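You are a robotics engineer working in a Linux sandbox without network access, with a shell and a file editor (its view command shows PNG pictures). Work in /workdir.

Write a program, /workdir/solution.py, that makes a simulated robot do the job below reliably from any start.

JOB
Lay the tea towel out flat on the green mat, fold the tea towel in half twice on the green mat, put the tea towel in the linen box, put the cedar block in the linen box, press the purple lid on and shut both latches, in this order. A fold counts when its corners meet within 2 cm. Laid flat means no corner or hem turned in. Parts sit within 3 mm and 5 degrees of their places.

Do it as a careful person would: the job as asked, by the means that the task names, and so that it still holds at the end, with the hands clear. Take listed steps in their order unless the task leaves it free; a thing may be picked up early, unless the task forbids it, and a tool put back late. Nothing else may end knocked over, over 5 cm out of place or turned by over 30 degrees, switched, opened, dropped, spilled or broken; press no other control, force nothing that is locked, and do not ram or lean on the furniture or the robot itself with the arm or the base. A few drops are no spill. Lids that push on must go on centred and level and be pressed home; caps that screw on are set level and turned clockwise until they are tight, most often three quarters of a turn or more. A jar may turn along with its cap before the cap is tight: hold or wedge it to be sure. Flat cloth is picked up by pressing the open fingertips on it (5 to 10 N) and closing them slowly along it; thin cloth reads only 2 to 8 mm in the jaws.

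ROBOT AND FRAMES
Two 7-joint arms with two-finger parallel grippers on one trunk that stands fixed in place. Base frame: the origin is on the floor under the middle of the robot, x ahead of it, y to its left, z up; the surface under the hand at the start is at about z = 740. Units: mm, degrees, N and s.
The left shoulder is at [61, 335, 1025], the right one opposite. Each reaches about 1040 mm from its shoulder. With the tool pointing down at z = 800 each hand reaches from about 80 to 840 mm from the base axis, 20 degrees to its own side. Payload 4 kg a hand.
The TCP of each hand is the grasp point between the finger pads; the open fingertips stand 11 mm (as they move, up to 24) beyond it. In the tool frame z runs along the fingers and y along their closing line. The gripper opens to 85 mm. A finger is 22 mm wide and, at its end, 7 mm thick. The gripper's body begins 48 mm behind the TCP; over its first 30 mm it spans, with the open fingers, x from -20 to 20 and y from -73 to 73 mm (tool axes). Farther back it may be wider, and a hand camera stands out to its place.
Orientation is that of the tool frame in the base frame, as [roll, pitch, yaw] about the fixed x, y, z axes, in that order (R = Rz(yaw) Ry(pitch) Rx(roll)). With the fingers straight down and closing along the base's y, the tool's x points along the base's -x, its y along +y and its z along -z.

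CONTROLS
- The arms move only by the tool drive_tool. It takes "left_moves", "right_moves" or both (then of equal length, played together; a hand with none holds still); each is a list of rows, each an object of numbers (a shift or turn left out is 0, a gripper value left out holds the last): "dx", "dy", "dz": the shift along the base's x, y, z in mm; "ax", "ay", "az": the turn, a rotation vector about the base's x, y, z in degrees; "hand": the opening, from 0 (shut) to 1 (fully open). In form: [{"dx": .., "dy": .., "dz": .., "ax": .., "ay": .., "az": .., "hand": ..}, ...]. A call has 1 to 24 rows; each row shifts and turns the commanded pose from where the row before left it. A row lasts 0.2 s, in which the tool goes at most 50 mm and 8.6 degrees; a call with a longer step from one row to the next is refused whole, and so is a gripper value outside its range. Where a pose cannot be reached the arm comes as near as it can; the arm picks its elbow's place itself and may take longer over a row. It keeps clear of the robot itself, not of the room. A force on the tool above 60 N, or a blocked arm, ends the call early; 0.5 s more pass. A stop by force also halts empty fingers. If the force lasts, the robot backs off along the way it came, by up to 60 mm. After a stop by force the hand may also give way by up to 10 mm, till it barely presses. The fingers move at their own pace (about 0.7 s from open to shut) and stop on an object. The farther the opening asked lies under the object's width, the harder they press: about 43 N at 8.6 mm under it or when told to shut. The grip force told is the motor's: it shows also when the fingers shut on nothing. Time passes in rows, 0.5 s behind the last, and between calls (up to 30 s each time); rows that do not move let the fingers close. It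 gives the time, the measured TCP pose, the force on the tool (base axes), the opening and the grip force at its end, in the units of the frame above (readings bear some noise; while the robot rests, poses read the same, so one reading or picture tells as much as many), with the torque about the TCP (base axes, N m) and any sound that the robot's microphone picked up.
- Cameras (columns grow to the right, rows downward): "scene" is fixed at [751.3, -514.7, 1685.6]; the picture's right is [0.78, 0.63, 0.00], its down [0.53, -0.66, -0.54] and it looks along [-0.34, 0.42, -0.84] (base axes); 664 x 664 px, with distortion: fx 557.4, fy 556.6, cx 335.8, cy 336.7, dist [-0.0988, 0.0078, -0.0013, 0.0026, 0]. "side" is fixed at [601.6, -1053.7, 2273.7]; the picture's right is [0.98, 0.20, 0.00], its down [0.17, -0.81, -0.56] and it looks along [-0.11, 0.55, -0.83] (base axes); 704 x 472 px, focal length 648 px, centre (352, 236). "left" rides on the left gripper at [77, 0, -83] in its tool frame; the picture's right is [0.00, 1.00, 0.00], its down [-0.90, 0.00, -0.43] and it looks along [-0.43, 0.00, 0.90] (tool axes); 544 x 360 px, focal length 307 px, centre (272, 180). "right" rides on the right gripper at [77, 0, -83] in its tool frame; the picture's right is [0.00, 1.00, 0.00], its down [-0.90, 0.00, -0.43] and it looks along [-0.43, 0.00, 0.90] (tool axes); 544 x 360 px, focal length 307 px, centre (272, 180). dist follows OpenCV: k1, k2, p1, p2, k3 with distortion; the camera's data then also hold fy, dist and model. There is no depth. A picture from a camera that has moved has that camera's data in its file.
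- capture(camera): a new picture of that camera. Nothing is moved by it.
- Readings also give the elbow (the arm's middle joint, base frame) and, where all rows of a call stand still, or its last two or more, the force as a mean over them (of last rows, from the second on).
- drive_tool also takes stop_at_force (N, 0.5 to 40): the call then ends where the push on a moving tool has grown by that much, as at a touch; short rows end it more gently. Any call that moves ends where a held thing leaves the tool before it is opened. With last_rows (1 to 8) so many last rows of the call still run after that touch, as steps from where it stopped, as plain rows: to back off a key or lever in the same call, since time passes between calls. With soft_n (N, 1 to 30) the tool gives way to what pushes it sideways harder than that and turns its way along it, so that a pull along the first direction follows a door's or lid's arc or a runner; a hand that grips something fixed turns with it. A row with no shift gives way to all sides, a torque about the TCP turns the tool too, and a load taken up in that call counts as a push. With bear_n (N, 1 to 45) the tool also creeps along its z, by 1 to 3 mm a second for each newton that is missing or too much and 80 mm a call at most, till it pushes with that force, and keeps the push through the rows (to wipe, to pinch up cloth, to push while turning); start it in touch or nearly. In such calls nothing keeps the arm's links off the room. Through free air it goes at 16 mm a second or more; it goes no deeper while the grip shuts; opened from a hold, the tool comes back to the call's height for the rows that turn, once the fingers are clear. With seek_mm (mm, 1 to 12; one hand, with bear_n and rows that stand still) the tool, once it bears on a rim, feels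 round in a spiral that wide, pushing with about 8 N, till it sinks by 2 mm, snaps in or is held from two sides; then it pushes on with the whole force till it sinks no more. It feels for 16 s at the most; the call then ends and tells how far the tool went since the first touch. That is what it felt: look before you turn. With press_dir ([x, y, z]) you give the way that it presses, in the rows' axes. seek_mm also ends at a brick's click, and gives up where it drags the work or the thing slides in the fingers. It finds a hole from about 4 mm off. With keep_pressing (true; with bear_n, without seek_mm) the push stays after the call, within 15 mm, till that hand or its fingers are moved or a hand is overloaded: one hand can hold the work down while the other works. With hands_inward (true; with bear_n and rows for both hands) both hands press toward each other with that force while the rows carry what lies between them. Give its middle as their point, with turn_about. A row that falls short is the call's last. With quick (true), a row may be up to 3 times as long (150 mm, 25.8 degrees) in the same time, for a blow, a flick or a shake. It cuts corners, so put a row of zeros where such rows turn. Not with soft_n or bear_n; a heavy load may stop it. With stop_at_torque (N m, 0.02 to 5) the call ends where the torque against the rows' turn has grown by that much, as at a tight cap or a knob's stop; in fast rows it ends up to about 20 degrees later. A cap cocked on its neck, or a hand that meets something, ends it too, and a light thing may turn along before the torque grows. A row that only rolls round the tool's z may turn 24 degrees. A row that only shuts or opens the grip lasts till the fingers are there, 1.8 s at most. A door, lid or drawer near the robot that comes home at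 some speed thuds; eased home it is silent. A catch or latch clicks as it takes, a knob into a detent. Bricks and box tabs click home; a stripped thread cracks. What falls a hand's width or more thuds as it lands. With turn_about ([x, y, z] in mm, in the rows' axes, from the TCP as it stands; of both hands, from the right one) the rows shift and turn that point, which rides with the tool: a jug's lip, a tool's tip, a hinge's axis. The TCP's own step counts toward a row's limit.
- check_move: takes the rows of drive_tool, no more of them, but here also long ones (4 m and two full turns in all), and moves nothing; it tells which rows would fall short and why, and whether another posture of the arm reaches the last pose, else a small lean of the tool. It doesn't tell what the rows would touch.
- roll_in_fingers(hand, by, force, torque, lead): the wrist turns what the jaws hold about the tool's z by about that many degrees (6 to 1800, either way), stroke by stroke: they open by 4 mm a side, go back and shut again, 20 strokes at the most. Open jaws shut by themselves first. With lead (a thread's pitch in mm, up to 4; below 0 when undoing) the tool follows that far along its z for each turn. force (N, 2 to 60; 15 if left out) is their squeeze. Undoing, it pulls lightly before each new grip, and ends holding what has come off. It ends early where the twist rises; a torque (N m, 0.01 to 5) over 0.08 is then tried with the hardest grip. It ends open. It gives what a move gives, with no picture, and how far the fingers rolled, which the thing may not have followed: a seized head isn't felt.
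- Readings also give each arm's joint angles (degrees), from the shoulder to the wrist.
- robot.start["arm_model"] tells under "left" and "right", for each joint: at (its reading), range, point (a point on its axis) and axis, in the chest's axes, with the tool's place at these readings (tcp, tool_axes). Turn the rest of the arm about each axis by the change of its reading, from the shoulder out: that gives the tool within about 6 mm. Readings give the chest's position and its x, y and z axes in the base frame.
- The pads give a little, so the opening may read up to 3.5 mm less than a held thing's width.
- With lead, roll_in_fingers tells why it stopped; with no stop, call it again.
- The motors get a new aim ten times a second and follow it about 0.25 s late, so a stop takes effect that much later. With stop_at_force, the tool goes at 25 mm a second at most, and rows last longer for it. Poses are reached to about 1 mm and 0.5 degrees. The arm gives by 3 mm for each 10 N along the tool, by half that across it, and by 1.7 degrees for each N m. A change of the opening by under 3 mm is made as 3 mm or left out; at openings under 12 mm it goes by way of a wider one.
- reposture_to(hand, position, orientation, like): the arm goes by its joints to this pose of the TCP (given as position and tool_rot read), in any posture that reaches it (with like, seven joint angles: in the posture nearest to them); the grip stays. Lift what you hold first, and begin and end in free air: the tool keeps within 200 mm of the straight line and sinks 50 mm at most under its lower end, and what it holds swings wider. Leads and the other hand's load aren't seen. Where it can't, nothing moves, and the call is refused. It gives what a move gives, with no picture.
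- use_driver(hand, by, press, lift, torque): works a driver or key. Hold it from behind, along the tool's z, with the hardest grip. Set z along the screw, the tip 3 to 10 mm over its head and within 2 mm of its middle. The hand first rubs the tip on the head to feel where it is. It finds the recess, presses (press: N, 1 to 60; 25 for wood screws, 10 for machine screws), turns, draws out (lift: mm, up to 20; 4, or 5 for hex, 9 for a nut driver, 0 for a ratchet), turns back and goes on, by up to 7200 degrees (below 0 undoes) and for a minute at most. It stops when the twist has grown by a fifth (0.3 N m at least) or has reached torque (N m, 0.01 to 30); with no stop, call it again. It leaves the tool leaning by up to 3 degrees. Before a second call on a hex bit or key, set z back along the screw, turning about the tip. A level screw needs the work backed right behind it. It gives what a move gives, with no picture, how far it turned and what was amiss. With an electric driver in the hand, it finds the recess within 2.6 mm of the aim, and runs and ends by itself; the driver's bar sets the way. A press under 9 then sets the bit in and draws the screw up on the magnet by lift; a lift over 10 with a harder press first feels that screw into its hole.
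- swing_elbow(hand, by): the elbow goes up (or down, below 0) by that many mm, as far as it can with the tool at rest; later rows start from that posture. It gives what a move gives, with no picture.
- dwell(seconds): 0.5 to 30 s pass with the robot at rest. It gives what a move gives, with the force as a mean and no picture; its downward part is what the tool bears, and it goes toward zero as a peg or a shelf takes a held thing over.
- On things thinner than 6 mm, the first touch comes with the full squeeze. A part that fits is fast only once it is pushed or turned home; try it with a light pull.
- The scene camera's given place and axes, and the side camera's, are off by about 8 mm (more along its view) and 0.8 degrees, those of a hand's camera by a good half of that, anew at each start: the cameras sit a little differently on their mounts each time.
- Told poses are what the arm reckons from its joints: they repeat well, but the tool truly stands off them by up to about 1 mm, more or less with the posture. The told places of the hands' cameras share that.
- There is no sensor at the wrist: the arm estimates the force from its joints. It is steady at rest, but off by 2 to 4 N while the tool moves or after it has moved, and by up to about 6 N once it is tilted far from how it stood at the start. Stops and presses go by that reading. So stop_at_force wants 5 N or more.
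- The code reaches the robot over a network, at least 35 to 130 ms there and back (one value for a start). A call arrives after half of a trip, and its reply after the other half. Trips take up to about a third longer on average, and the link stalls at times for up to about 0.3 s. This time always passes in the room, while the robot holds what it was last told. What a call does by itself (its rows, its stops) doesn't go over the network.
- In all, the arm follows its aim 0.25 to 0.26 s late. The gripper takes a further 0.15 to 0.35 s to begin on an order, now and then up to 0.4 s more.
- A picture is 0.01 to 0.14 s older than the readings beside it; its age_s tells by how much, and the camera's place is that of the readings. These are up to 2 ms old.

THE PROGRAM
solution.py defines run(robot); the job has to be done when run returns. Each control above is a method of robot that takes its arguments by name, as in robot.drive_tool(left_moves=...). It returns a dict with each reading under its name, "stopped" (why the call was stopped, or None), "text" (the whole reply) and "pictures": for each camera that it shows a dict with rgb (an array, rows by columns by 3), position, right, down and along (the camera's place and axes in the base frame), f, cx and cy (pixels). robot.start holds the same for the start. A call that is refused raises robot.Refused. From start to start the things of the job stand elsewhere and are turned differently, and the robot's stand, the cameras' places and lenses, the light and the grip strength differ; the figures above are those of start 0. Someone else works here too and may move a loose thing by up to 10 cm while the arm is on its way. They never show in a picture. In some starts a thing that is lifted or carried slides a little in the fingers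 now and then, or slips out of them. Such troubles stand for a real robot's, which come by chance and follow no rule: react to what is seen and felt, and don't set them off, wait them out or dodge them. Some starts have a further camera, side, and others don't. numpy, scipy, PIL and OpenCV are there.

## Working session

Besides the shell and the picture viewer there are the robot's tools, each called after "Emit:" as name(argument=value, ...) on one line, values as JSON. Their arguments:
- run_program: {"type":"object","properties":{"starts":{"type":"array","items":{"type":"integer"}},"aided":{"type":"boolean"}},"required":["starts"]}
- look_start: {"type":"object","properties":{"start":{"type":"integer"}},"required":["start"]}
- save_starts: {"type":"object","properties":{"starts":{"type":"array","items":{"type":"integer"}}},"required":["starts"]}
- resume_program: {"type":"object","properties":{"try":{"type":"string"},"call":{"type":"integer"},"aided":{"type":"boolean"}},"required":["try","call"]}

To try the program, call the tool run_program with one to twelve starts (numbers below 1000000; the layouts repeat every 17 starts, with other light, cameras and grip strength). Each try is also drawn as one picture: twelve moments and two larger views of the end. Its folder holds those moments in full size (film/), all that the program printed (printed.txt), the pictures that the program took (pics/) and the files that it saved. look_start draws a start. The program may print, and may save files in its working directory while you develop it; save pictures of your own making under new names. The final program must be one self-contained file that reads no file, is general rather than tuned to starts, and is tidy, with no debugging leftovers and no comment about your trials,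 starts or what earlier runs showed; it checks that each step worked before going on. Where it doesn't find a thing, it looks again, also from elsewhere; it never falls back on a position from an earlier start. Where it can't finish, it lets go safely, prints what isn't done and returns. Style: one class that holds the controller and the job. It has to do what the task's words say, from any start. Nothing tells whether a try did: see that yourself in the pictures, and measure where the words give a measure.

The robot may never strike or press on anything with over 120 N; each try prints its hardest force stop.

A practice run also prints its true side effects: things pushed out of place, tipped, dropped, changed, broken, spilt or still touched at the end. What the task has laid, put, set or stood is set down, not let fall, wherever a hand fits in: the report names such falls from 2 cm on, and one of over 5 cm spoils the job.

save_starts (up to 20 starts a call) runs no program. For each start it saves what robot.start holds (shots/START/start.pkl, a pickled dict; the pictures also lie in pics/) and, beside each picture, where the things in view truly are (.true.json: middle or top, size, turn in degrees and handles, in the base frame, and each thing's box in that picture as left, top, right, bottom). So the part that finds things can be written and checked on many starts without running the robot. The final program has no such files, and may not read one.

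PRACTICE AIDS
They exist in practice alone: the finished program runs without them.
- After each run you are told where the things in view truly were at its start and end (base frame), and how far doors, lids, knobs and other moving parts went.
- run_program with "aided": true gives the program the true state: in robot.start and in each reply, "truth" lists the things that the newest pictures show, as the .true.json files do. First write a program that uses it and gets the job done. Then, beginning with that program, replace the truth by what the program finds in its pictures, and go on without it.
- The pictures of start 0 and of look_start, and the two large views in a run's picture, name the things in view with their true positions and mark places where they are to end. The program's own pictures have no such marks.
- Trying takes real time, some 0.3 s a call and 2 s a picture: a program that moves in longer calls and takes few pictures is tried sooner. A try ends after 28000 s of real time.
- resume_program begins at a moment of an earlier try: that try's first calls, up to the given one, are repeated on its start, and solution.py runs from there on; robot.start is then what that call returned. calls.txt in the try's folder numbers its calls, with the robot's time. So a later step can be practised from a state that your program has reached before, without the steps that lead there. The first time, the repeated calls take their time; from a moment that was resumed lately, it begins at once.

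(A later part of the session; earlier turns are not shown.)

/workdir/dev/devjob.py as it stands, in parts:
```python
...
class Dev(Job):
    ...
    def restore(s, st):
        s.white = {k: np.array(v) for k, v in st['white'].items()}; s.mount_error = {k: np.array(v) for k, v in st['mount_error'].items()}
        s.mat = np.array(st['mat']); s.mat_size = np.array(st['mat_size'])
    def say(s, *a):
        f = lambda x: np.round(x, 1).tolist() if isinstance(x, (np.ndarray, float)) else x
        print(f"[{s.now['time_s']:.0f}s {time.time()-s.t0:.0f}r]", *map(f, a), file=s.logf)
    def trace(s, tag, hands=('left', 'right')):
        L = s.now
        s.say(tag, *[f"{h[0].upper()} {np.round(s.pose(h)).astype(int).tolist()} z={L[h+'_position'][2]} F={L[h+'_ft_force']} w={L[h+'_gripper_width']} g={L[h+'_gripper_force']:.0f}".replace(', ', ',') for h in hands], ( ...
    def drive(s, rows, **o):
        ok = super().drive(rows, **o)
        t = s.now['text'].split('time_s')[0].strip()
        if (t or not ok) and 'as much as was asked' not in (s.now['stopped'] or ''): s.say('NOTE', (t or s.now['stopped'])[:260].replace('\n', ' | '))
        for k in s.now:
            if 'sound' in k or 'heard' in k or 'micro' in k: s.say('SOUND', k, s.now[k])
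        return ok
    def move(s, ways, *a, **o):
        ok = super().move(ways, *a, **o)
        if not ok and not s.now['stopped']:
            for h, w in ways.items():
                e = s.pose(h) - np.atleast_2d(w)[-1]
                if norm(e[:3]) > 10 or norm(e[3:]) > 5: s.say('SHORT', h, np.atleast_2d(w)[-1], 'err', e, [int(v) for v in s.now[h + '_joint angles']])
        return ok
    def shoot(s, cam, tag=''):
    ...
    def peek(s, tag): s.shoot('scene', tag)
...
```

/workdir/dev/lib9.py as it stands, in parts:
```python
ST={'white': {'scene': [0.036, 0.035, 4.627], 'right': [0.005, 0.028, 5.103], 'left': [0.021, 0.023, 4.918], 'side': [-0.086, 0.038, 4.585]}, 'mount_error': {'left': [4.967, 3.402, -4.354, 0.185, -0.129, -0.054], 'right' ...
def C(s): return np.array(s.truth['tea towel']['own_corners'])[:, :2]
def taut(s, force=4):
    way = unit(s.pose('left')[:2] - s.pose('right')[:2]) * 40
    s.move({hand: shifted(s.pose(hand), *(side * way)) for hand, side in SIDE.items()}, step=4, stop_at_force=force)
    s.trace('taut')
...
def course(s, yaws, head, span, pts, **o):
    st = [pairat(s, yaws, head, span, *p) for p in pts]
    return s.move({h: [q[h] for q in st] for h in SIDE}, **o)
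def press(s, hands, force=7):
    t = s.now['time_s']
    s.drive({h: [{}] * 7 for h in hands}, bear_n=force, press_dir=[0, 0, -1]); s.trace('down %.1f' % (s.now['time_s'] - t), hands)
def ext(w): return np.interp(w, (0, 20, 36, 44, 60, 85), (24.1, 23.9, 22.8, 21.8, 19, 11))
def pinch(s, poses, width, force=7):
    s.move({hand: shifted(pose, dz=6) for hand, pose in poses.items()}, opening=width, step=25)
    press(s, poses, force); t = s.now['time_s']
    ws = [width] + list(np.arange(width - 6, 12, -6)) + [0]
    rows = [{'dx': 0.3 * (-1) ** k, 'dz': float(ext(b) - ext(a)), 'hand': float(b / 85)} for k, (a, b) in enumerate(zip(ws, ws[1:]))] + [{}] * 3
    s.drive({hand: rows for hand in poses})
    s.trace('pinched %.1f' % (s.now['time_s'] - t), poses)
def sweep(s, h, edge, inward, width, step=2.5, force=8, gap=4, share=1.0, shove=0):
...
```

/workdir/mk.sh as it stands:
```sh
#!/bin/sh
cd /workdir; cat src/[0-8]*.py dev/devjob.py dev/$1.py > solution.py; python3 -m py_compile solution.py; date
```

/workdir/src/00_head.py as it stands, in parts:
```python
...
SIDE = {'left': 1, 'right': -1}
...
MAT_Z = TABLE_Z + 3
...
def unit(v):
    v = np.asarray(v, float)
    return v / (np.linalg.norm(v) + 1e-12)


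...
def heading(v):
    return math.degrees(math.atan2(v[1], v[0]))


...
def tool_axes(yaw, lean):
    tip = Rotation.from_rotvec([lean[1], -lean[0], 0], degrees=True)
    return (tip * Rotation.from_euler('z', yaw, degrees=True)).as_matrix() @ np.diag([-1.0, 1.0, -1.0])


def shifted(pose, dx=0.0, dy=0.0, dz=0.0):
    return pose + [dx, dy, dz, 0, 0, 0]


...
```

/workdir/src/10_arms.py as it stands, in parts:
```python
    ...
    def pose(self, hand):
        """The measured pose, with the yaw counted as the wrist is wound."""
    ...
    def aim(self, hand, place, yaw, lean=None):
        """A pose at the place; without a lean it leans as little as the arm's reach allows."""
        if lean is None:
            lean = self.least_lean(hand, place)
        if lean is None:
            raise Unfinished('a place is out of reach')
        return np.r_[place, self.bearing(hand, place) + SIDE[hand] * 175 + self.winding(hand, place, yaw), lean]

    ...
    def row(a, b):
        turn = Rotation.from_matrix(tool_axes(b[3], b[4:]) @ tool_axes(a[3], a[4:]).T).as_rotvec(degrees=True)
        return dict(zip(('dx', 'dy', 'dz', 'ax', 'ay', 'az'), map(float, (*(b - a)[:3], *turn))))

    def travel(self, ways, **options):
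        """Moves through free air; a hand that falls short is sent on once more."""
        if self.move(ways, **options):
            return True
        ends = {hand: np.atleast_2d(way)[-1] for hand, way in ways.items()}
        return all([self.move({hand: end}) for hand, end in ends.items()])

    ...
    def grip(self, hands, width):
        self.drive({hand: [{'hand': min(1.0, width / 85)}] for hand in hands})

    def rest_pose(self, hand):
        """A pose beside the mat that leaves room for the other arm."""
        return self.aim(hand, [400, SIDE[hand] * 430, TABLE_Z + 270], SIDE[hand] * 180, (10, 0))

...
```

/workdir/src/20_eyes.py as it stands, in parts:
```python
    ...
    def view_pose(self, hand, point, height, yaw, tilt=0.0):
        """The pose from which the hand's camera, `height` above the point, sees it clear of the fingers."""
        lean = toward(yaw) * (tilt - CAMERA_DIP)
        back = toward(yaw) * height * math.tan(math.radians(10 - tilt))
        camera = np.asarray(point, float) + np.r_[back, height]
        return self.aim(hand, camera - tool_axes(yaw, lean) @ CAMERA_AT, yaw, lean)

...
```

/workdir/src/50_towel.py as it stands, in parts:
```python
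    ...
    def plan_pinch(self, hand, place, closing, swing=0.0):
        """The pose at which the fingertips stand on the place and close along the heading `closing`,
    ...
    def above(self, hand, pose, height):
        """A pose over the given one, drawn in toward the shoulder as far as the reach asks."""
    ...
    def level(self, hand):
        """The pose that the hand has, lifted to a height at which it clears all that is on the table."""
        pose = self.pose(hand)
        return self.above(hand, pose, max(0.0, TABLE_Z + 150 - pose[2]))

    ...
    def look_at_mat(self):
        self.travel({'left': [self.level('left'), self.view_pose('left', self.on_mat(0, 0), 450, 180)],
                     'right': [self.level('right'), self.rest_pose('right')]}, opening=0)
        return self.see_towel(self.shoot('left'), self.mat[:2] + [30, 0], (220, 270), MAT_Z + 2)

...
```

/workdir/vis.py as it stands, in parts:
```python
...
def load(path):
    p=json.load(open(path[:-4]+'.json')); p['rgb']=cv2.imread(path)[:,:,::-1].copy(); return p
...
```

Emit:
resume_program(try="013_start2", call=117, aided=true)

```text
start 2: the program ran to its end; ended at 310 s after 10 calls; force stops 0; side effects: tea towel is still touched; picture: runs/019_start2/film.png
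truly, at the start (base frame, mm): tea towel middle [727.0, -22.0, 760.0], its own corners [[772.0, 93.0, 742.0], [671.0, -14.0, 742.0], [683.0, -144.0, 741.0], [844.0, 28.0, 741.0]], 24% lying open; green mat top [440.0, 30.0, 743.0], turned -90.0 degrees; linen box top [475.0, -318.0, 744.0], turned -180.0 degrees; cedar block middle [697.0, 237.0, 749.0], turned -26.0 degrees; linen box lid middle [440.0, 388.0, 749.0], turned -180.0 degrees; linen box middle [475.0, -318.0, 775.0], turned -180.0 degrees; linen box right latch middle [312.0, -318.0, 784.0], turned to 118.0 degrees (shut 0.0, open 120.0); linen box left latch middle [639.0, -318.0, 784.0], turned to 118.0 degrees (shut 0.0, open 120.0); tennis ball middle [699.0, -259.0, 778.0], turned 104.0 degrees
truly, at the end (base frame, mm): tea towel middle [441.0, -14.0, 762.0], its own corners [[323.0, 78.0, 793.0], [315.0, 48.0, 762.0], [579.0, 64.0, 744.0], [532.0, 73.0, 777.0]], 45% lying open; green mat top [440.0, 30.0, 743.0], turned -90.0 degrees; linen box top [474.0, -332.0, 744.0], turned 174.0 degrees; cedar block middle [697.0, 237.0, 749.0], turned -26.0 degrees; linen box lid middle [440.0, 388.0, 749.0], turned -180.0 degrees; tennis ball middle [699.0, -259.0, 778.0], turned 104.0 degrees; ball dish middle [699.0, -259.0, 755.0], turned -76.0 degrees; linen box right latch middle [312.0, -316.0, 784.0], turned to 118.2 degrees (shut 0.0, open 120.0); linen box middle [474.0, -332.0, 775.0], turned 174.0 degrees; linen box left latch middle [637.0, -348.0, 784.0], turned to 118.3 degrees (shut 0.0, open 120.0)
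truly, parts that move: linen box right latch turns from 0 (shut) to 120 (open) degrees: 118 at the start, 118 to 118.2 on the way, 118.2 at the end; linen box left latch turns from 0 (shut) to 120 (open) degrees: 118 at the start, 118 to 118.3 on the way, 118.3 at the end
```

```bash
cd /workdir; cut -c1-220 runs/019*/log.txt
```

```text
[292s 29r] down 2.5 L [547,50,767,90,0,0] z=767.2 F=[-1.4,0.5,14.3] w=45.2 g=2 
[301s 60r] pinched 8.4 L [545,49,770,90,0,0] z=770.0 F=[-4.4,0.0,16.0] w=4.8 g=9 
[304s 74r] down 2.0 R [334,53,767,-90,0,0] z=766.7 F=[-3.0,-6.1,28.7] w=46.1 g=7 
[308s 92r] pinched 4.2 R [340,56,770,-90,1,1] z=769.5 F=[4.3,-1.1,24.4] w=3.2 g=34 
[310s 100r] SHORT left [543.8, 49.1, 829.7, 90.0, 0.0, 0.0] err [-4.6, 1.8, -10.8, 0.0, -1.0, 0.4] [14, 50, -29, 78, 26, 58, 41]
[310s 100r] SHORT right [340.3, 56.0, 829.5, -90.2, 1.4, 0.6] err [-1.9, -4.6, -13.4, 0.0, -0.5, -0.5] [26, 47, -45, 98, 42, 52, 0]
[310s 100r] up L [539,51,819,90,-1,0] z=818.9 F=[-7.1,0.7,-0.1] w=4.1 g=6 R [338,51,816,-90,1,0] z=816.1 F=[5.8,-1.2,0.1] w=2.4 g=34 
[310s 102r] cap 1 scene up [[323,78,793],[315,48,762],[579,64,744],[532,73,777]] 0.4 812.0
```

```bash
cd /workdir && python3 dev/sh.py 019 all 640 1
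```

```text
(no output)
```

View /workdir/v/a.png

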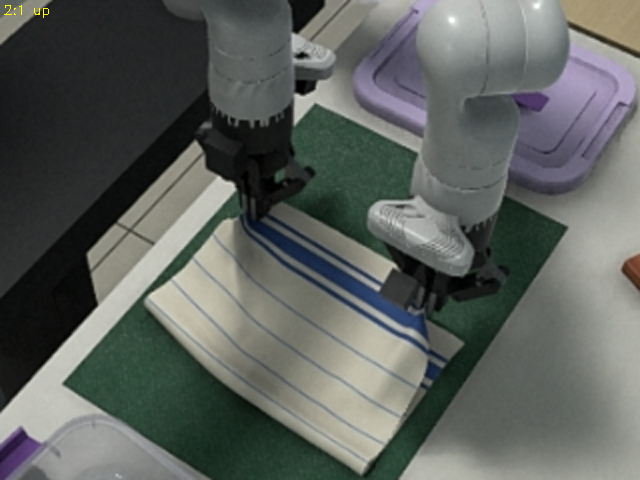

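```bash
cd /workdir && cat dev/lib9.py - > dev/e20.py <<'EOF'
def run(robot):
    s = Dev(robot); s.restore(ST)
    try:
        x = 437
        R = s.aim('right', [x, -128 + 13, 768], -270, (0, 0))
        sweep(s, 'left', np.array([x, 70.]), np.array([0, -1.]), 64, shove=10, gap=2); s.shoot('left')
        s.travel({'right': [s.level('right'), shifted(R, dz=100)]}, opening=44)
        pinch(s, {'right': R}, 44)
        yaws = {h: s.pose(h)[3] for h in SIDE}; y = (s.pose('left')[1] + s.pose('right')[1]) / 2 - 30
        s.say(s.span(), y)
        course(s, yaws, 90, s.span() + 6, [(-10, y, 60)], step=20); s.trace('up'); s.shoot('left')
        course(s, yaws, 90, s.span(), [(-20, y, 140), (-80, y, 160)], step=30); s.trace('up'); s.peek('drape'); s.shoot('right')
        span = s.span()
        course(s, yaws, 90, span, [(-40, y, 125), (15, y, 72), (60, y, 30), (80, y, 10)], step=25); s.trace('laid')
        s.grip(SIDE, 24)
        s.move({h: [shifted(s.pose(h), 6, 0, 10), shifted(s.pose(h), 15, 0, 60)] for h in SIDE}, step=15)
        s.look_at_mat()
    except Exception:
        import traceback; s.say(traceback.format_exc())
EOF
./mk.sh e20
```

```text
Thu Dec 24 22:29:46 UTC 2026
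```

Emit:
resume_program(try="013_start2", call=117, aided=true)

```text
start 2: the program ran to its end; ended at 316 s after 18 calls; force stops 0; side effects: none; picture: runs/020_start2/film.png
truly, at the start (base frame, mm): tea towel middle [727.0, -22.0, 760.0], its own corners [[772.0, 93.0, 742.0], [671.0, -14.0, 742.0], [683.0, -144.0, 741.0], [844.0, 28.0, 741.0]], 24% lying open; green mat top [440.0, 30.0, 743.0], turned -90.0 degrees; linen box top [475.0, -318.0, 744.0], turned -180.0 degrees; cedar block middle [697.0, 237.0, 749.0], turned -26.0 degrees; linen box lid middle [440.0, 388.0, 749.0], turned -180.0 degrees; linen box middle [475.0, -318.0, 775.0], turned -180.0 degrees; linen box right latch middle [312.0, -318.0, 784.0], turned to 118.0 degrees (shut 0.0, open 120.0); linen box left latch middle [639.0, -318.0, 784.0], turned to 118.0 degrees (shut 0.0, open 120.0); tennis ball middle [699.0, -259.0, 778.0], turned 104.0 degrees
truly, at the end (base frame, mm): tea towel middle [484.0, -44.0, 754.0], its own corners [[396.0, 51.0, 750.0], [394.0, 46.0, 744.0], [477.0, 54.0, 744.0], [526.0, 45.0, 745.0]], 28% lying open; green mat top [440.0, 30.0, 743.0], turned -90.0 degrees; linen box top [474.0, -332.0, 744.0], turned 174.0 degrees; cedar block middle [697.0, 237.0, 749.0], turned -26.0 degrees; linen box lid middle [440.0, 388.0, 749.0], turned -180.0 degrees; linen box right latch middle [312.0, -316.0, 784.0], turned to 118.2 degrees (shut 0.0, open 120.0); linen box middle [474.0, -332.0, 775.0], turned 174.0 degrees; linen box left latch middle [637.0, -348.0, 784.0], turned to 118.3 degrees (shut 0.0, open 120.0); tennis ball middle [699.0, -259.0, 778.0], turned 104.0 degrees; ball dish middle [699.0, -259.0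, 755.0], turned -76.0 degrees
truly, parts that move: linen box right latch turns from 0 (shut) to 120 (open) degrees: 118 at the start, 118 to 118.2 on the way, 118.2 at the end; linen box left latch turns from 0 (shut) to 120 (open) degrees: 118 at the start, 118 to 118.3 on the way, 118.3 at the end
```

```bash
cd /workdir; cut -c1-220 runs/020*/log.txt; python3 dev/sh.py 020 all 420 3
```

```text
[286s 13r] down 2.1 L [437,50,762,180,0,-2] z=762.2 F=[-2.6,1.1,7.7] w=64.8 g=2 
[290s 32r] swept 3.7 L [438,12,768,180,0,-7] z=768.3 F=[0.3,3.4,8.5] w=8.8 g=24 
[290s 34r] cap 1 left run [[317,71,745],[320,66,744],[561,65,744],[552,67,745]] 0.4 771.0
[297s 73r] down 2.0 R [436,-115,767,-270,0,0] z=767.1 F=[-1.6,-0.2,6.4] w=44.4 g=1 
[301s 97r] pinched 3.5 R [438,-114,770,-270,0,0] z=770.0 F=[-1.3,0.8,7.7] w=6.9 g=26 
[301s 97r] 125.5 -81.2
[302s 107r] up L [430,13,824,180,0,0] z=824.2 F=[-1.0,0.9,0.4] w=8.4 g=23 R [430,-118,823,-270,0,0] z=823.1 F=[-0.2,-0.1,-0.6] w=2.8 g=12 
[302s 108r] cap 2 left run [[328,53,747],[327,52,744],[541,55,744],[530,54,748]] 0.4 827.0
[304s 119r] up L [360,15,927,180,0,0] z=927.2 F=[-1.0,0.4,0.9] w=8.4 g=23 R [360,-117,928,-270,0,0] z=927.7 F=[-0.1,0.5,0.1] w=2.8 g=12 
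[304s 121r] cap 3 scene drape [[340,63,819],[343,53,814],[385,58,802],[391,56,821]] 0.2 929.0
[304s 122r] cap 4 right run [[337,63,819],[341,53,813],[390,59,802],[396,57,821]] 0.2 929.0
[308s 142r] laid L [520,15,778,180,0,0] z=778.0 F=[-1.9,0.9,2.7] w=8.4 g=23 R [520,-114,782,-270,0,0] z=781.8 F=[-3.6,0.4,11.7] w=2.4 g=34 
[316s 173r] cap 5 left look_at_mat [[396,51,750],[394,46,744],[477,54,744],[526,45,745]] 0.3 781.0
```

View /workdir/v/a.png

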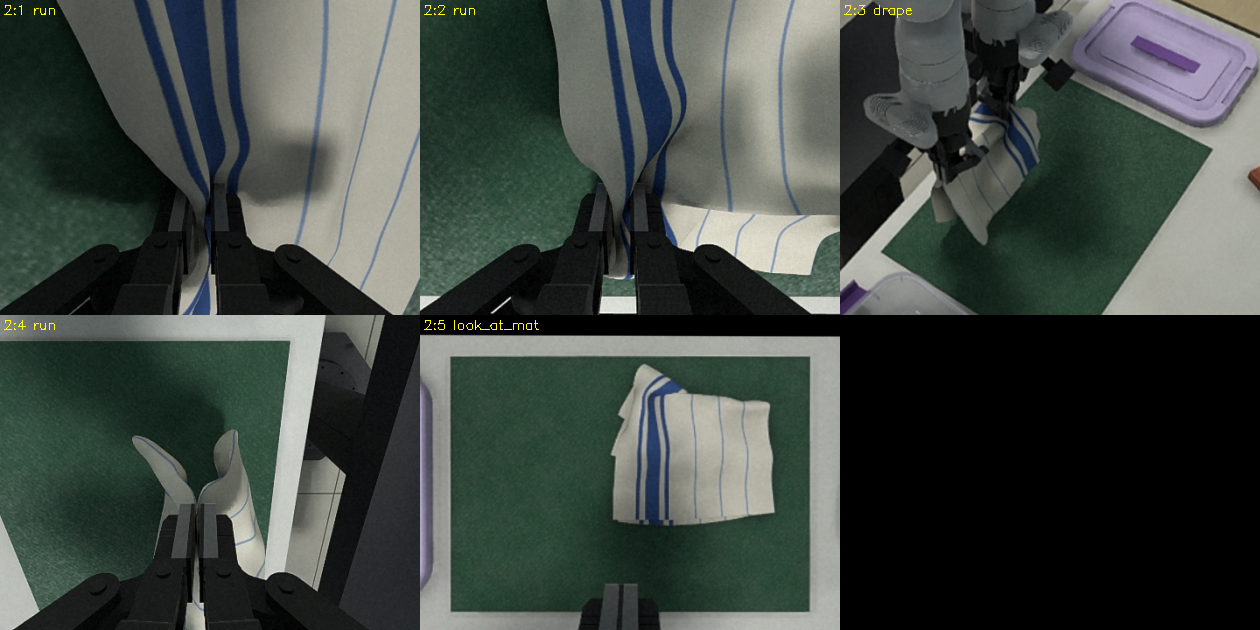

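```bash
cd /workdir && cat dev/lib9.py - > dev/e21.py <<'EOF'
def run(robot):
    s = Dev(robot); s.restore(ST)
    try:
        x = 437
        R = s.aim('right', [x, -128 + 13, 768], -270, (0, 0))
        L = s.aim('left', [x, 70 - 14, 768], 270, (0, 0))
        s.travel({'left': [s.level('left'), shifted(L, dz=100), shifted(L, dz=6)]}, opening=44)
        press(s, ['left'], 5)
        s.drive({'left': [{'dy': -5}] * 6 + [{'dz': 8}] * 2 + [{'dy': 14}] * 2}); s.shoot('left')
        L = s.aim('left', [x, 66 - 12, 768], 270, (0, 0))
        s.travel({'right': [s.level('right'), shifted(R, dz=100)]}, opening=44)
        pinch(s, {'right': R, 'left': L}, 44); s.shoot('left')
        yaws = {h: s.pose(h)[3] for h in SIDE}; y = (s.pose('left')[1] + s.pose('right')[1]) / 2 - 30
        s.say(s.span(), y)
        course(s, yaws, 90, s.span(), [(-20, y, 120), (-130, y, 160)], step=30); s.trace('up'); s.peek('drape'); s.shoot('right')
        span = s.span()
        course(s, yaws, 90, span, [(-110, y, 135), (-40, y, 98), (30, y, 55), (85, y, 22), (110, y, 12)], step=25); s.trace('laid')
        s.grip(SIDE, 24)
        s.move({h: [shifted(s.pose(h), 6, 0, 10), shifted(s.pose(h), 15, 0, 60)] for h in SIDE}, step=15)
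        s.look_at_mat()
    except Exception:
        import traceback; s.say(traceback.format_exc())
EOF
./mk.sh e21
```

```text
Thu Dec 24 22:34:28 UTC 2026
```

Emit:
resume_program(try="013_start2", call=117, aided=true)

```text
start 2: the program ran to its end; ended at 321 s after 17 calls; force stops 1, the hardest at 60 N; side effects: none; picture: runs/021_start2/film.png
truly, at the start (base frame, mm): tea towel middle [727.0, -22.0, 760.0], its own corners [[772.0, 93.0, 742.0], [671.0, -14.0, 742.0], [683.0, -144.0, 741.0], [844.0, 28.0, 741.0]], 24% lying open; green mat top [440.0, 30.0, 743.0], turned -90.0 degrees; linen box top [475.0, -318.0, 744.0], turned -180.0 degrees; cedar block middle [697.0, 237.0, 749.0], turned -26.0 degrees; linen box lid middle [440.0, 388.0, 749.0], turned -180.0 degrees; linen box middle [475.0, -318.0, 775.0], turned -180.0 degrees; linen box right latch middle [312.0, -318.0, 784.0], turned to 118.0 degrees (shut 0.0, open 120.0); linen box left latch middle [639.0, -318.0, 784.0], turned to 118.0 degrees (shut 0.0, open 120.0); tennis ball middle [699.0, -259.0, 778.0], turned 104.0 degrees
truly, at the end (base frame, mm): tea towel middle [479.0, -58.0, 749.0], its own corners [[427.0, 55.0, 747.0], [358.0, -35.0, 744.0], [444.0, -13.0, 744.0], [434.0, 49.0, 744.0]], 33% lying open; green mat top [440.0, 30.0, 743.0], turned -90.0 degrees; linen box top [474.0, -332.0, 744.0], turned 174.0 degrees; cedar block middle [697.0, 237.0, 749.0], turned -26.0 degrees; linen box lid middle [440.0, 388.0, 749.0], turned -180.0 degrees; linen box right latch middle [312.0, -316.0, 784.0], turned to 118.2 degrees (shut 0.0, open 120.0); linen box middle [474.0, -332.0, 775.0], turned 174.0 degrees; linen box left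 latch middle [637.0, -348.0, 784.0], turned to 118.3 degrees (shut 0.0, open 120.0); tennis ball middle [699.0, -259.0, 778.0], turned 104.0 degrees; ball dish middle [699.0, -259.0, 755.0], turned -76.0 degrees
truly, parts that move: linen box right latch turns from 0 (shut) to 120 (open) degrees: 118 at the start, 118 to 118.2 on the way, 118.2 at the end; linen box left latch turns from 0 (shut) to 120 (open) degrees: 118 at the start, 118 to 118.3 on the way, 118.3 at the end
```

```bash
cd /workdir; cut -c1-220 runs/021*/log.txt; python3 dev/sh.py 021 all 420 3
```

```text
[287s 11r] down 2.0 L [438,56,768,270,0,0] z=768.2 F=[-2.0,1.4,4.2] w=44.4 g=0 
[290s 22r] cap 1 left run [[305,68,750],[304,67,744],[578,64,744],[566,64,746]] 0.5 758.0
[297s 45r] down 2.1 R [436,-116,767,-270,0,0] z=767.4 F=[-1.2,0.4,6.5] w=43.5 g=0 L [437,54,768,270,0,0] z=767.9 F=[-1.1,-0.1,5.8] w=44.4 g=0 
[307s 91r] pinched 9.5 R [437,-115,770,-270,0,0] z=769.8 F=[-0.6,0.1,6.2] w=6.9 g=26 L [437,54,770,270,0,0] z=769.7 F=[-1.5,-0.8,5.0] w=2.8 g=6 
[307s 92r] cap 2 left run [[318,64,748],[305,60,744],[578,59,744],[553,62,745]] 0.5 768.0
[307s 92r] 169.1 -60.2
[308s 98r] NOTE stopped in row 3 (right hand): the force on the tool passed its limit at 60 N (the readings are from after the stop); the commanded pose is now the measured one
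[308s 98r] up L [435,53,796,270,0,0] z=795.5 F=[-0.7,0.3,1.6] w=2.8 g=6 R [433,-115,791,-270,0,0] z=790.6 F=[-0.7,-0.3,-0.9] w=2.8 g=12 in row 3 (right hand): the force
[308s 100r] cap 3 scene drape [[323,61,751],[307,54,744],[572,48,744],[535,59,744]] 0.4 785.0
[308s 101r] cap 4 right run [[323,61,751],[307,54,744],[572,48,744],[535,59,744]] 0.4 784.0
[313s 124r] laid L [550,57,775,270,0,0] z=775.2 F=[-0.8,-1.0,1.7] w=2.8 g=6 R [551,-113,781,-270,0,0] z=781.1 F=[-2.9,0.8,4.9] w=2.8 g=12 
[321s 145r] cap 5 left look_at_mat [[427,55,747],[358,-35,744],[444,-13,744],[434,49,744]] 0.3 772.0
```

View /workdir/v/a.png

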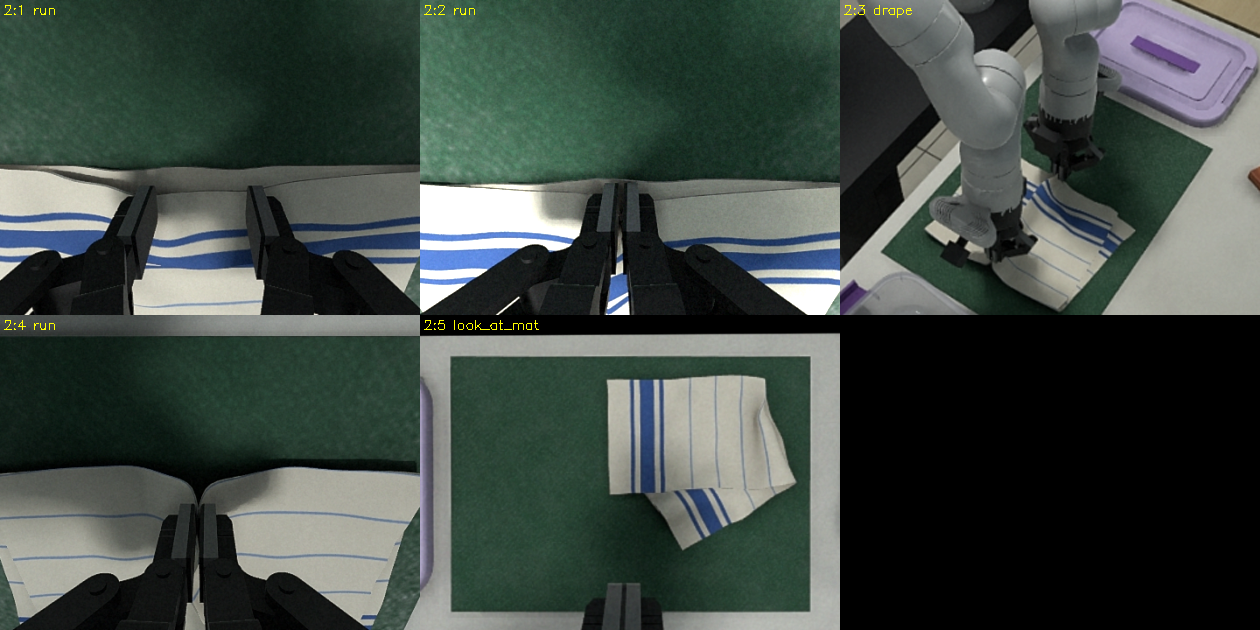

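```bash
cd /workdir && ls runs/021*/ runs/021*/film | head -40; tail -n 14 runs/021*/calls.txt | cut -c1-260; python3 - <<'EOF'
import pickle
for r,n in (('021',2),('021',3),('020',2),('020',3)):
    c=pickle.load(open(f'runs/{r}_start2/c00{n}.pkl','rb'))['last']
    print(r,n,c['right_joint angles'],c['right_elbow'],c['left_joint angles'],c['left_elbow'])
EOF
```

```text
runs/021_start2/:
c001.pkl
c002.pkl
c003.pkl
c004.pkl
c005.pkl
calls.txt
film
film.png
log.txt
pics
printed.txt
solution.py

runs/021_start2/film:
00_280s.png
01_280s.png
02_295s.png
03_295s.png
04_295s.png
05_295s.png
06_308s.png
07_308s.png
08_308s.png
09_308s.png
10_321s.png
11_321s.png
121 289.7 s capture
122 293.7 s drive_tool
123 295.1 s drive_tool
124 297.2 s drive_tool
125 306.7 s drive_tool
126 306.8 s capture
127 307.9 s drive_tool
128 307.9 s capture
129 308.1 s capture
130 312.7 s drive_tool
131 315.0 s drive_tool
132 317.4 s drive_tool
133 321.0 s drive_tool
134 321.1 s capture
021 2 [33.4, 39.9, 6.0, 108.9, -7.8, 31.5, -112.4] [288.4, -185.8, 1347.1] [35.1, 42.4, -1.3, 102.1, 1.4, 35.2, -127.2] [294.9, 171.1, 1335.1]
021 3 [34.0, 37.0, 6.5, 109.2, -7.7, 34.0, -112.6] [273.1, -192.9, 1359.9] [35.8, 39.4, -0.7, 101.9, 0.7, 38.2, -126.8] [280.1, 177.9, 1349.9]
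020 2 [35.7, 32.9, 8.3, 108.6, -6.8, 38.7, -113.7] [249.1, -201.0, 1378.1] [31.4, 39.6, -14.0, 95.6, 12.1, 46.2, -51.1] [291.1, 195.9, 1350.1]
020 3 [42.7, 16.4, 9.7, 111.1, -3.7, 53.0, -121.4] [152.0, -253.0, 1427.9] [34.4, 25.5, -16.7, 98.3, 8.4, 57.6, -54.1] [211.0, 233.0, 1405.0]
```

```bash
cd /workdir && cat dev/lib9.py - > dev/e22.py <<'EOF'
def run(robot):
    s = Dev(robot); s.restore(ST)
    try:
        x = 437
        R = s.aim('right', [x, -128 + 13, 768], -270, (0, 0))
        sweep(s, 'left', np.array([x, 70.]), np.array([0, -1.]), 52, shove=10, gap=2)
        s.travel({'right': [s.level('right'), shifted(R, dz=100)]}, opening=44)
        pinch(s, {'right': R}, 44)
        yaws = {h: s.pose(h)[3] for h in SIDE}; y = (s.pose('left')[1] + s.pose('right')[1]) / 2 - 30
        s.say(s.span(), y)
        course(s, yaws, 90, s.span() + 6, [(-10, y + 20, 60)], step=20); s.trace('up'); y += 40
        course(s, yaws, 90, s.span(), [(-30, y, 130), (-130, y, 155)], step=30); s.trace('up'); taut(s); s.peek('drape')
        span = s.span() - 4
        course(s, yaws, 90, span, [(-110, y, 135), (-40, y, 98), (30, y, 55), (85, y, 22), (110, y, 12)], step=25); s.trace('laid'); s.peek('laid')
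        s.grip(SIDE, 24)
        s.move({h: [shifted(s.pose(h), 6, 0, 10), shifted(s.pose(h), 15, 0, 60)] for h in SIDE}, step=15)
        s.look_at_mat()
    except Exception:
        import traceback; s.say(traceback.format_exc())
EOF
./mk.sh e22
```

```text
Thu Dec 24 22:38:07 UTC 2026
```

Emit:
resume_program(try="013_start2", call=117, aided=true)

```text
start 2: the program ran to its end; ended at 317 s after 17 calls; force stops 0; side effects: none; picture: runs/022_start2/film.png
truly, at the start (base frame, mm): tea towel middle [727.0, -22.0, 760.0], its own corners [[772.0, 93.0, 742.0], [671.0, -14.0, 742.0], [683.0, -144.0, 741.0], [844.0, 28.0, 741.0]], 24% lying open; green mat top [440.0, 30.0, 743.0], turned -90.0 degrees; linen box top [475.0, -318.0, 744.0], turned -180.0 degrees; cedar block middle [697.0, 237.0, 749.0], turned -26.0 degrees; linen box lid middle [440.0, 388.0, 749.0], turned -180.0 degrees; linen box middle [475.0, -318.0, 775.0], turned -180.0 degrees; linen box right latch middle [312.0, -318.0, 784.0], turned to 118.0 degrees (shut 0.0, open 120.0); linen box left latch middle [639.0, -318.0, 784.0], turned to 118.0 degrees (shut 0.0, open 120.0); tennis ball middle [699.0, -259.0, 778.0], turned 104.0 degrees
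truly, at the end (base frame, mm): tea towel middle [507.0, 8.0, 748.0], its own corners [[417.0, 89.0, 750.0], [419.0, 92.0, 744.0], [497.0, 123.0, 744.0], [514.0, 124.0, 744.0]], 30% lying open; green mat top [440.0, 30.0, 743.0], turned -90.0 degrees; linen box top [474.0, -332.0, 744.0], turned 174.0 degrees; cedar block middle [697.0, 237.0, 749.0], turned -26.0 degrees; linen box lid middle [440.0, 388.0, 749.0], turned -180.0 degrees; linen box right latch middle [312.0, -316.0, 784.0], turned to 118.2 degrees (shut 0.0, open 120.0); linen box middle [474.0, -332.0, 775.0], turned 174.0 degrees; linen box left latch middle [637.0, -348.0, 784.0], turned to 118.3 degrees (shut 0.0, open 120.0); tennis ball middle [699.0, -259.0, 778.0], turned 104.0 degrees; ball dish middle [699.0, -259.0, 755.0], turned -76.0 degrees
truly, parts that move: linen box right latch turns from 0 (shut) to 120 (open) degrees: 118 at the start, 118 to 118.2 on the way, 118.2 at the end; linen box left latch turns from 0 (shut) to 120 (open) degrees: 118 at the start, 118 to 118.3 on the way, 118.3 at the end
```

```bash
cd /workdir; cut -c1-220 runs/022*/log.txt; python3 dev/sh.py 022 all 420 3
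```

```text
[286s 12r] down 2.0 L [437,57,765,180,0,-2] z=765.0 F=[-2.5,0.9,7.7] w=52.8 g=1 
[289s 25r] swept 2.9 L [438,25,768,180,0,-7] z=768.3 F=[0.1,3.2,7.1] w=8.0 g=21 
[297s 67r] down 2.0 R [437,-115,767,-270,0,0] z=767.2 F=[-1.5,-1.4,6.9] w=44.8 g=0 
[301s 93r] pinched 4.1 R [437,-114,770,-270,0,1] z=769.5 F=[-0.3,-0.2,6.2] w=6.9 g=25 
[301s 93r] 138.3 -74.6
[303s 104r] up L [430,46,824,180,0,0] z=823.7 F=[-0.9,-2.3,0.8] w=4.8 g=34 R [430,-97,824,-270,0,0] z=824.2 F=[-0.1,2.1,-1.3] w=2.4 g=12 
[305s 114r] up L [311,68,922,180,0,0] z=922.3 F=[-1.2,-2.8,-0.1] w=4.8 g=34 R [310,-76,922,-270,0,0] z=922.4 F=[0.1,3.7,0.1] w=2.4 g=12 
[306s 120r] taut L [310,70,923,180,0,0] z=923.3 F=[-0.5,-2.2,-0.1] w=4.8 g=34 R [309,-77,922,-270,0,0] z=922.3 F=[-0.1,2.1,-1.1] w=2.4 g=12 in row 3 (left hand): the force 
[306s 122r] cap 1 scene drape [[235,102,823],[242,93,815],[339,114,807],[341,113,818]] 0.2 916.0
[310s 142r] laid L [551,67,778,180,0,0] z=777.8 F=[-1.8,-2.4,1.0] w=4.8 g=34 R [552,-76,779,-270,0,0] z=779.3 F=[-0.3,2.4,1.7] w=3.2 g=13 
[310s 145r] cap 2 scene laid [[416,90,748],[419,92,744],[496,122,744],[513,124,744]] 0.3 774.0
[317s 168r] cap 3 left look_at_mat [[417,89,750],[419,92,744],[497,123,744],[514,124,744]] 0.3 770.0
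```

View /workdir/v/a.png

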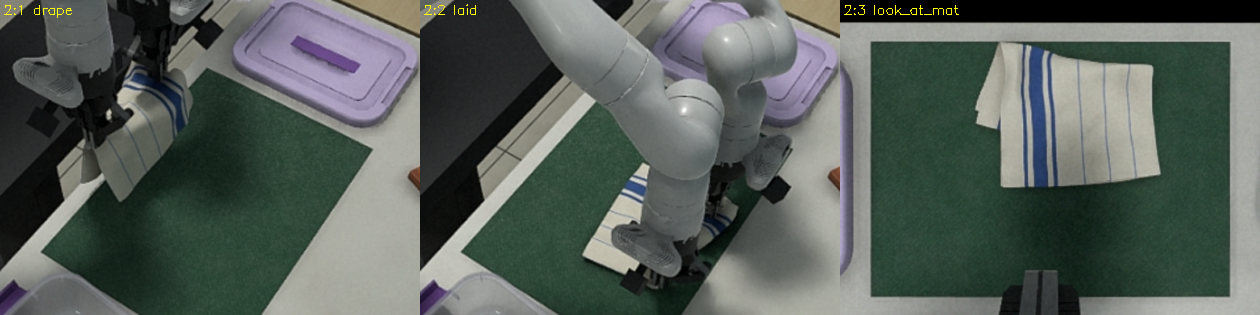

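```bash
cd /workdir && cat >> dev/lib9.py <<'EOF'
def tip_pose(s, h, tip, yaw, lean, w):
    p = np.r_[np.asarray(tip, float) - ext(w) * tool_axes(yaw, lean)[:, 2], yaw, lean]; return p
def tilt_pinch(s, h, edge, inward, yaw, width=44, shove=12, tilt=15, force=6, start=2):
    z = MAT_Z + 3
    def at(d, t, w, dz=0): return tip_pose(s, h, np.r_[edge + inward * (start + d), z + dz], yaw, -inward * t, w)
    s.travel({h: [s.level(h), s.above(h, at(0, -3, width), 100), at(0, -3, width, 6)]}, opening=width)
    press(s, [h], force); t = s.now['time_s']
    ws = list(np.arange(width - 6, 12, -6)) + [0]
    seq = [(shove * k / 3, -3, width) for k in range(4)] + [(shove, -3 + (tilt + 3) * k / 3, width) for k in (1, 2, 3)] + [(shove + 0.3 * (-1) ** k, tilt, w) for k, w in enumerate(ws)]
    rows = [dict(s.row(at(*a), at(*b)), hand=float(b[2] / 85)) for a, b in zip(seq, seq[1:])]
    s.drive({h: rows[:6]}); s.trace('tilted', [h]); s.shoot(h)
    s.drive({h: rows[6:] + [{}] * 3})
    s.trace('tiltpinched %.1f' % (s.now['time_s'] - t), [h])
    s.move({h: at(shove, 0, 0, 12)}, step=6)
EOF
cat dev/lib9.py - > dev/e23.py <<'EOF'
def run(robot):
    s = Dev(robot); s.restore(ST)
    try:
        x = 437
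        R = s.aim('right', [x, -128 + 13, 768], -270, (0, 0))
        tilt_pinch(s, 'left', np.array([x, 70.]), np.array([0, -1.]), 270, shove=16); s.shoot('left')
        s.travel({'right': [s.level('right'), shifted(R, dz=100)]}, opening=44)
        pinch(s, {'right': R}, 44)
        yaws = {h: s.pose(h)[3] for h in SIDE}; y = (s.pose('left')[1] + s.pose('right')[1]) / 2 - 30
        s.say(s.span(), y)
        course(s, yaws, 90, s.span(), [(-10, y + 20, 60)], step=20); s.trace('up'); y += 40
        course(s, yaws, 90, s.span(), [(-30, y, 130), (-130, y, 155)], step=30); s.trace('up'); s.peek('drape')
        span = s.span()
        course(s, yaws, 90, span, [(-110, y, 135), (-40, y, 98), (30, y, 55), (85, y, 22), (110, y, 12)], step=25); s.trace('laid')
        s.grip(SIDE, 24)
        s.move({h: [shifted(s.pose(h), 6, 0, 10), shifted(s.pose(h), 15, 0, 60)] for h in SIDE}, step=15)
        s.look_at_mat()
    except Exception:
        import traceback; s.say(traceback.format_exc())
EOF
./mk.sh e23
```

```text
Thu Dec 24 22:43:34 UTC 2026
```

Emit:
resume_program(try="013_start2", call=117, aided=true)

```text
start 2: the program ran to its end; ended at 325 s after 19 calls; force stops 0; side effects: none; picture: runs/023_start2/film.png
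truly, at the start (base frame, mm): tea towel middle [727.0, -22.0, 760.0], its own corners [[772.0, 93.0, 742.0], [671.0, -14.0, 742.0], [683.0, -144.0, 741.0], [844.0, 28.0, 741.0]], 24% lying open; green mat top [440.0, 30.0, 743.0], turned -90.0 degrees; linen box top [475.0, -318.0, 744.0], turned -180.0 degrees; cedar block middle [697.0, 237.0, 749.0], turned -26.0 degrees; linen box lid middle [440.0, 388.0, 749.0], turned -180.0 degrees; linen box middle [475.0, -318.0, 775.0], turned -180.0 degrees; linen box right latch middle [312.0, -318.0, 784.0], turned to 118.0 degrees (shut 0.0, open 120.0); linen box left latch middle [639.0, -318.0, 784.0], turned to 118.0 degrees (shut 0.0, open 120.0); tennis ball middle [699.0, -259.0, 778.0], turned 104.0 degrees
truly, at the end (base frame, mm): tea towel middle [479.0, -18.0, 753.0], its own corners [[431.0, 101.0, 750.0], [364.0, -8.0, 744.0], [402.0, 19.0, 744.0], [435.0, 94.0, 744.0]], 32% lying open; green mat top [440.0, 30.0, 743.0], turned -90.0 degrees; linen box top [474.0, -332.0, 744.0], turned 174.0 degrees; cedar block middle [697.0, 237.0, 749.0], turned -26.0 degrees; linen box lid middle [440.0, 388.0, 749.0], turned -180.0 degrees; linen box right latch middle [312.0, -316.0, 784.0], turned to 118.2 degrees (shut 0.0, open 120.0); linen box middle [474.0, -332.0, 775.0], turned 174.0 degrees; linen box left latch middle [637.0, -348.0, 784.0], turned to 118.3 degrees (shut 0.0, open 120.0); tennis ball middle [699.0, -259.0, 778.0], turned 104.0 degrees; ball dish middle [699.0, -259.0, 755.0], turned -76.0 degrees
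truly, parts that move: linen box right latch turns from 0 (shut) to 120 (open) degrees: 118 at the start, 118 to 118.2 on the way, 118.2 at the end; linen box left latch turns from 0 (shut) to 120 (open) degrees: 118 at the start, 118 to 118.3 on the way, 118.3 at the end
```

```bash
cd /workdir; cut -c1-220 runs/023*/log.txt; python3 dev/sh.py 023 all 420 2
```

```text
[287s 15r] down 2.0 L [438,69,768,270,0,-3] z=767.6 F=[-2.0,1.7,5.5] w=44.4 g=0 
[289s 23r] tilted L [439,47,769,270,0,15] z=769.3 F=[-2.5,3.5,10.6] w=44.8 g=1 
[289s 24r] cap 1 left tilt_pinch [[298,72,746],[305,67,744],[577,64,744],[568,70,744]] 0.5 759.0
[297s 58r] tiltpinched 10.2 L [439,45,771,270,0,15] z=771.4 F=[-3.2,0.3,9.2] w=2.8 g=8 
[299s 69r] cap 2 left run [[318,76,748],[312,68,744],[575,65,744],[552,71,744]] 0.5 770.0
[307s 100r] down 2.0 R [438,-115,767,-270,0,0] z=767.2 F=[-1.6,-2.6,6.9] w=44.4 g=1 
[310s 117r] pinched 3.4 R [438,-114,770,-270,0,1] z=770.0 F=[-1.2,0.7,6.7] w=6.4 g=28 
[310s 117r] 167.1 -60.4
[312s 124r] up L [431,75,827,270,0,0] z=826.8 F=[-0.9,-0.1,-1.0] w=2.8 g=8 R [430,-95,823,-270,0,0] z=822.9 F=[0.0,-0.9,-1.2] w=2.4 g=14 
[314s 135r] up L [310,95,922,270,0,0] z=922.4 F=[-0.5,0.1,1.4] w=2.8 g=8 R [310,-74,922,-270,0,0] z=921.7 F=[-0.8,-1.4,0.3] w=2.4 g=14 
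[314s 138r] cap 3 scene drape [[323,90,776],[308,9,744],[408,23,744],[329,89,778]] 0.2 913.0
[318s 155r] laid L [551,94,778,270,0,0] z=778.3 F=[-1.6,-0.2,1.7] w=2.8 g=8 R [551,-75,782,-270,0,0] z=781.7 F=[-1.7,-1.1,4.3] w=3.2 g=16 
[325s 175r] cap 4 left look_at_mat [[431,101,750],[364,-8,744],[402,19,744],[435,94,744]] 0.3 784.0
```

View /workdir/v/a.png

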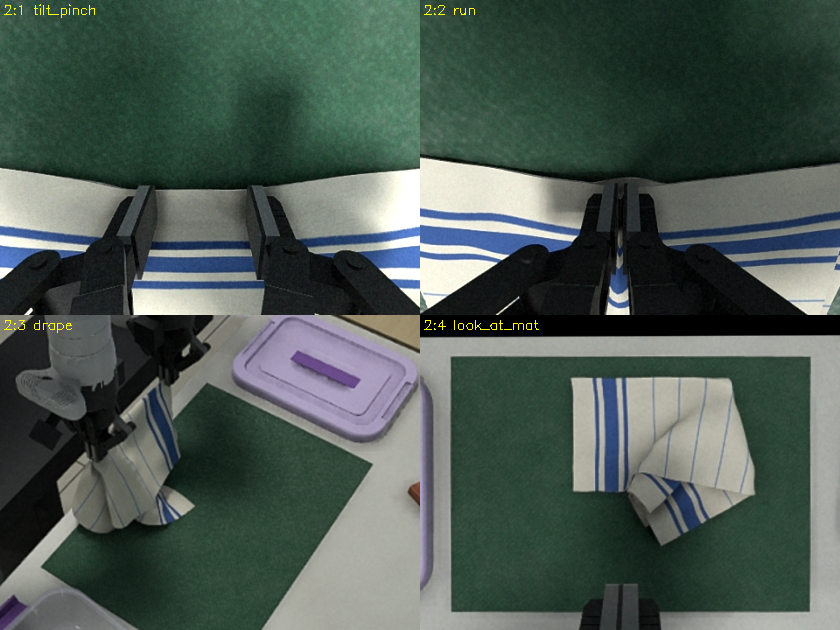

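```bash
cd /workdir && cat >> dev/lib9.py <<'EOF'
def fold1(s, off, end=8):
    c = C(s); poses = {}; yaws = {}
    for h, a, b, o in (('left', 3, 2, 0), ('right', 0, 1, 3)):
        e1 = unit(c[b] - c[a]); e2 = np.array([e1[1], -e1[0]]); e2 *= np.sign(e2 @ (c[o] - c[a]))
        poses[h] = s.plan_pinch(h, np.r_[(c[a] + c[b]) / 2 + e2 * 13 - e1 * off, 745], heading(e1)); yaws[h] = poses[h][3]
    s.travel({'left': [s.level('left'), s.above('left', poses['left'], 130)]}, opening=44)
    s.travel({'right': [s.level('right'), s.above('right', poses['right'], 130)]}, opening=44)
    pinch(s, poses, 44)
    course(s, yaws, 0, s.span(), [(0, 20, 60), (0, 50, 190), (0, 150, 215)], step=30)
    taut(s); span = s.span() - 4
    course(s, yaws, 0, span, [(0, 110, 185), (0, 25, 120), (0, -65, 45), (0, -100, end)], step=25)
    s.grip(SIDE, 20)
    s.move({h: [shifted(s.pose(h), 0, -6, 10), shifted(s.pose(h), 0, -15, 60)] for h in SIDE}, step=15)
    s.travel({'right': [s.level('right'), s.rest_pose('right')]})
    s.look_at_mat()
EOF
cat dev/lib9.py - > dev/e24.py <<'EOF'
def run(robot):
    s = Dev(robot); s.restore(ST)
    try:
        s.say(C(s))
        fold1(s, 8)
        c = C(s)
        s.travel({'left': s.view_pose('left', np.r_[c.mean(0), 745], 200, 180)}); s.shoot('left')
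    except Exception:
        import traceback; s.say(traceback.format_exc())
EOF
./mk.sh e24
```

```text
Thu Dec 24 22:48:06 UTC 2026
```

Emit:
resume_program(try="013_start2", call=104, aided=true)

```text
start 2: the program ran to its end; ended at 283 s after 15 calls; force stops 0; side effects: none; picture: runs/024_start2/film.png
truly, at the start (base frame, mm): tea towel middle [727.0, -22.0, 760.0], its own corners [[772.0, 93.0, 742.0], [671.0, -14.0, 742.0], [683.0, -144.0, 741.0], [844.0, 28.0, 741.0]], 24% lying open; green mat top [440.0, 30.0, 743.0], turned -90.0 degrees; linen box top [475.0, -318.0, 744.0], turned -180.0 degrees; cedar block middle [697.0, 237.0, 749.0], turned -26.0 degrees; linen box lid middle [440.0, 388.0, 749.0], turned -180.0 degrees; linen box middle [475.0, -318.0, 775.0], turned -180.0 degrees; linen box right latch middle [312.0, -318.0, 784.0], turned to 118.0 degrees (shut 0.0, open 120.0); linen box left latch middle [639.0, -318.0, 784.0], turned to 118.0 degrees (shut 0.0, open 120.0); tennis ball middle [699.0, -259.0, 778.0], turned 104.0 degrees
truly, at the end (base frame, mm): tea towel middle [437.0, 18.0, 745.0], its own corners [[298.0, 96.0, 750.0], [303.0, 128.0, 744.0], [579.0, 126.0, 744.0], [574.0, 94.0, 746.0]], 54% lying open; green mat top [440.0, 30.0, 743.0], turned -90.0 degrees; linen box top [474.0, -332.0, 744.0], turned 174.0 degrees; cedar block middle [697.0, 237.0, 749.0], turned -26.0 degrees; linen box lid middle [440.0, 388.0, 749.0], turned -180.0 degrees; linen box right latch middle [312.0, -316.0, 784.0], turned to 118.2 degrees (shut 0.0, open 120.0); linen box middle [474.0, -332.0, 775.0], turned 174.0 degrees; linen box left latch middle [637.0, -348.0, 784.0], turned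 to 118.3 degrees (shut 0.0, open 120.0); tennis ball middle [699.0, -259.0, 778.0], turned 104.0 degrees; ball dish middle [699.0, -259.0, 755.0], turned -76.0 degrees
truly, parts that move: linen box right latch turns from 0 (shut) to 120 (open) degrees: 118 at the start, 118 to 118.2 on the way, 118.2 at the end; linen box left latch turns from 0 (shut) to 120 (open) degrees: 118 at the start, 118 to 118.3 on the way, 118.3 at the end
```

```bash
cd /workdir; cut -c1-220 runs/024*/log.txt; python3 dev/sh.py 024 all 560 2; tail -n 3 runs/024*/calls.txt
```

```text
[240s 0r] [[314.0, 237.0], [321.0, -150.0], [596.0, -153.0], [590.0, 234.0]]
[252s 22r] down 2.0 L [580,49,767,181,0,0] z=766.9 F=[-3.8,1.4,7.7] w=44.4 g=2 R [330,51,767,-179,0,0] z=767.1 F=[-0.8,-1.5,7.0] w=44.4 g=0 
[261s 56r] pinched 8.8 L [581,49,769,181,0,0] z=769.4 F=[-1.0,0.9,5.3] w=2.8 g=6 R [331,53,770,-179,0,0] z=769.5 F=[-0.2,1.7,3.8] w=2.8 g=7 
[266s 77r] taut L [570,180,977,181,0,0] z=976.7 F=[-2.6,0.4,1.1] w=2.8 g=6 R [313,178,979,-179,0,0] z=978.9 F=[1.4,-1.1,0.6] w=2.8 g=6 in row 3 (left hand): the force 
[280s 125r] cap 1 left look_at_mat [[298,96,750],[303,128,744],[579,126,744],[574,94,746]] 0.5 753.0
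[283s 131r] cap 2 left run [[298,96,750],[303,128,744],[579,126,744],[574,94,746]] 0.5 753.0
117 280.0 s capture
118 282.9 s drive_tool
119 283.0 s capture
```

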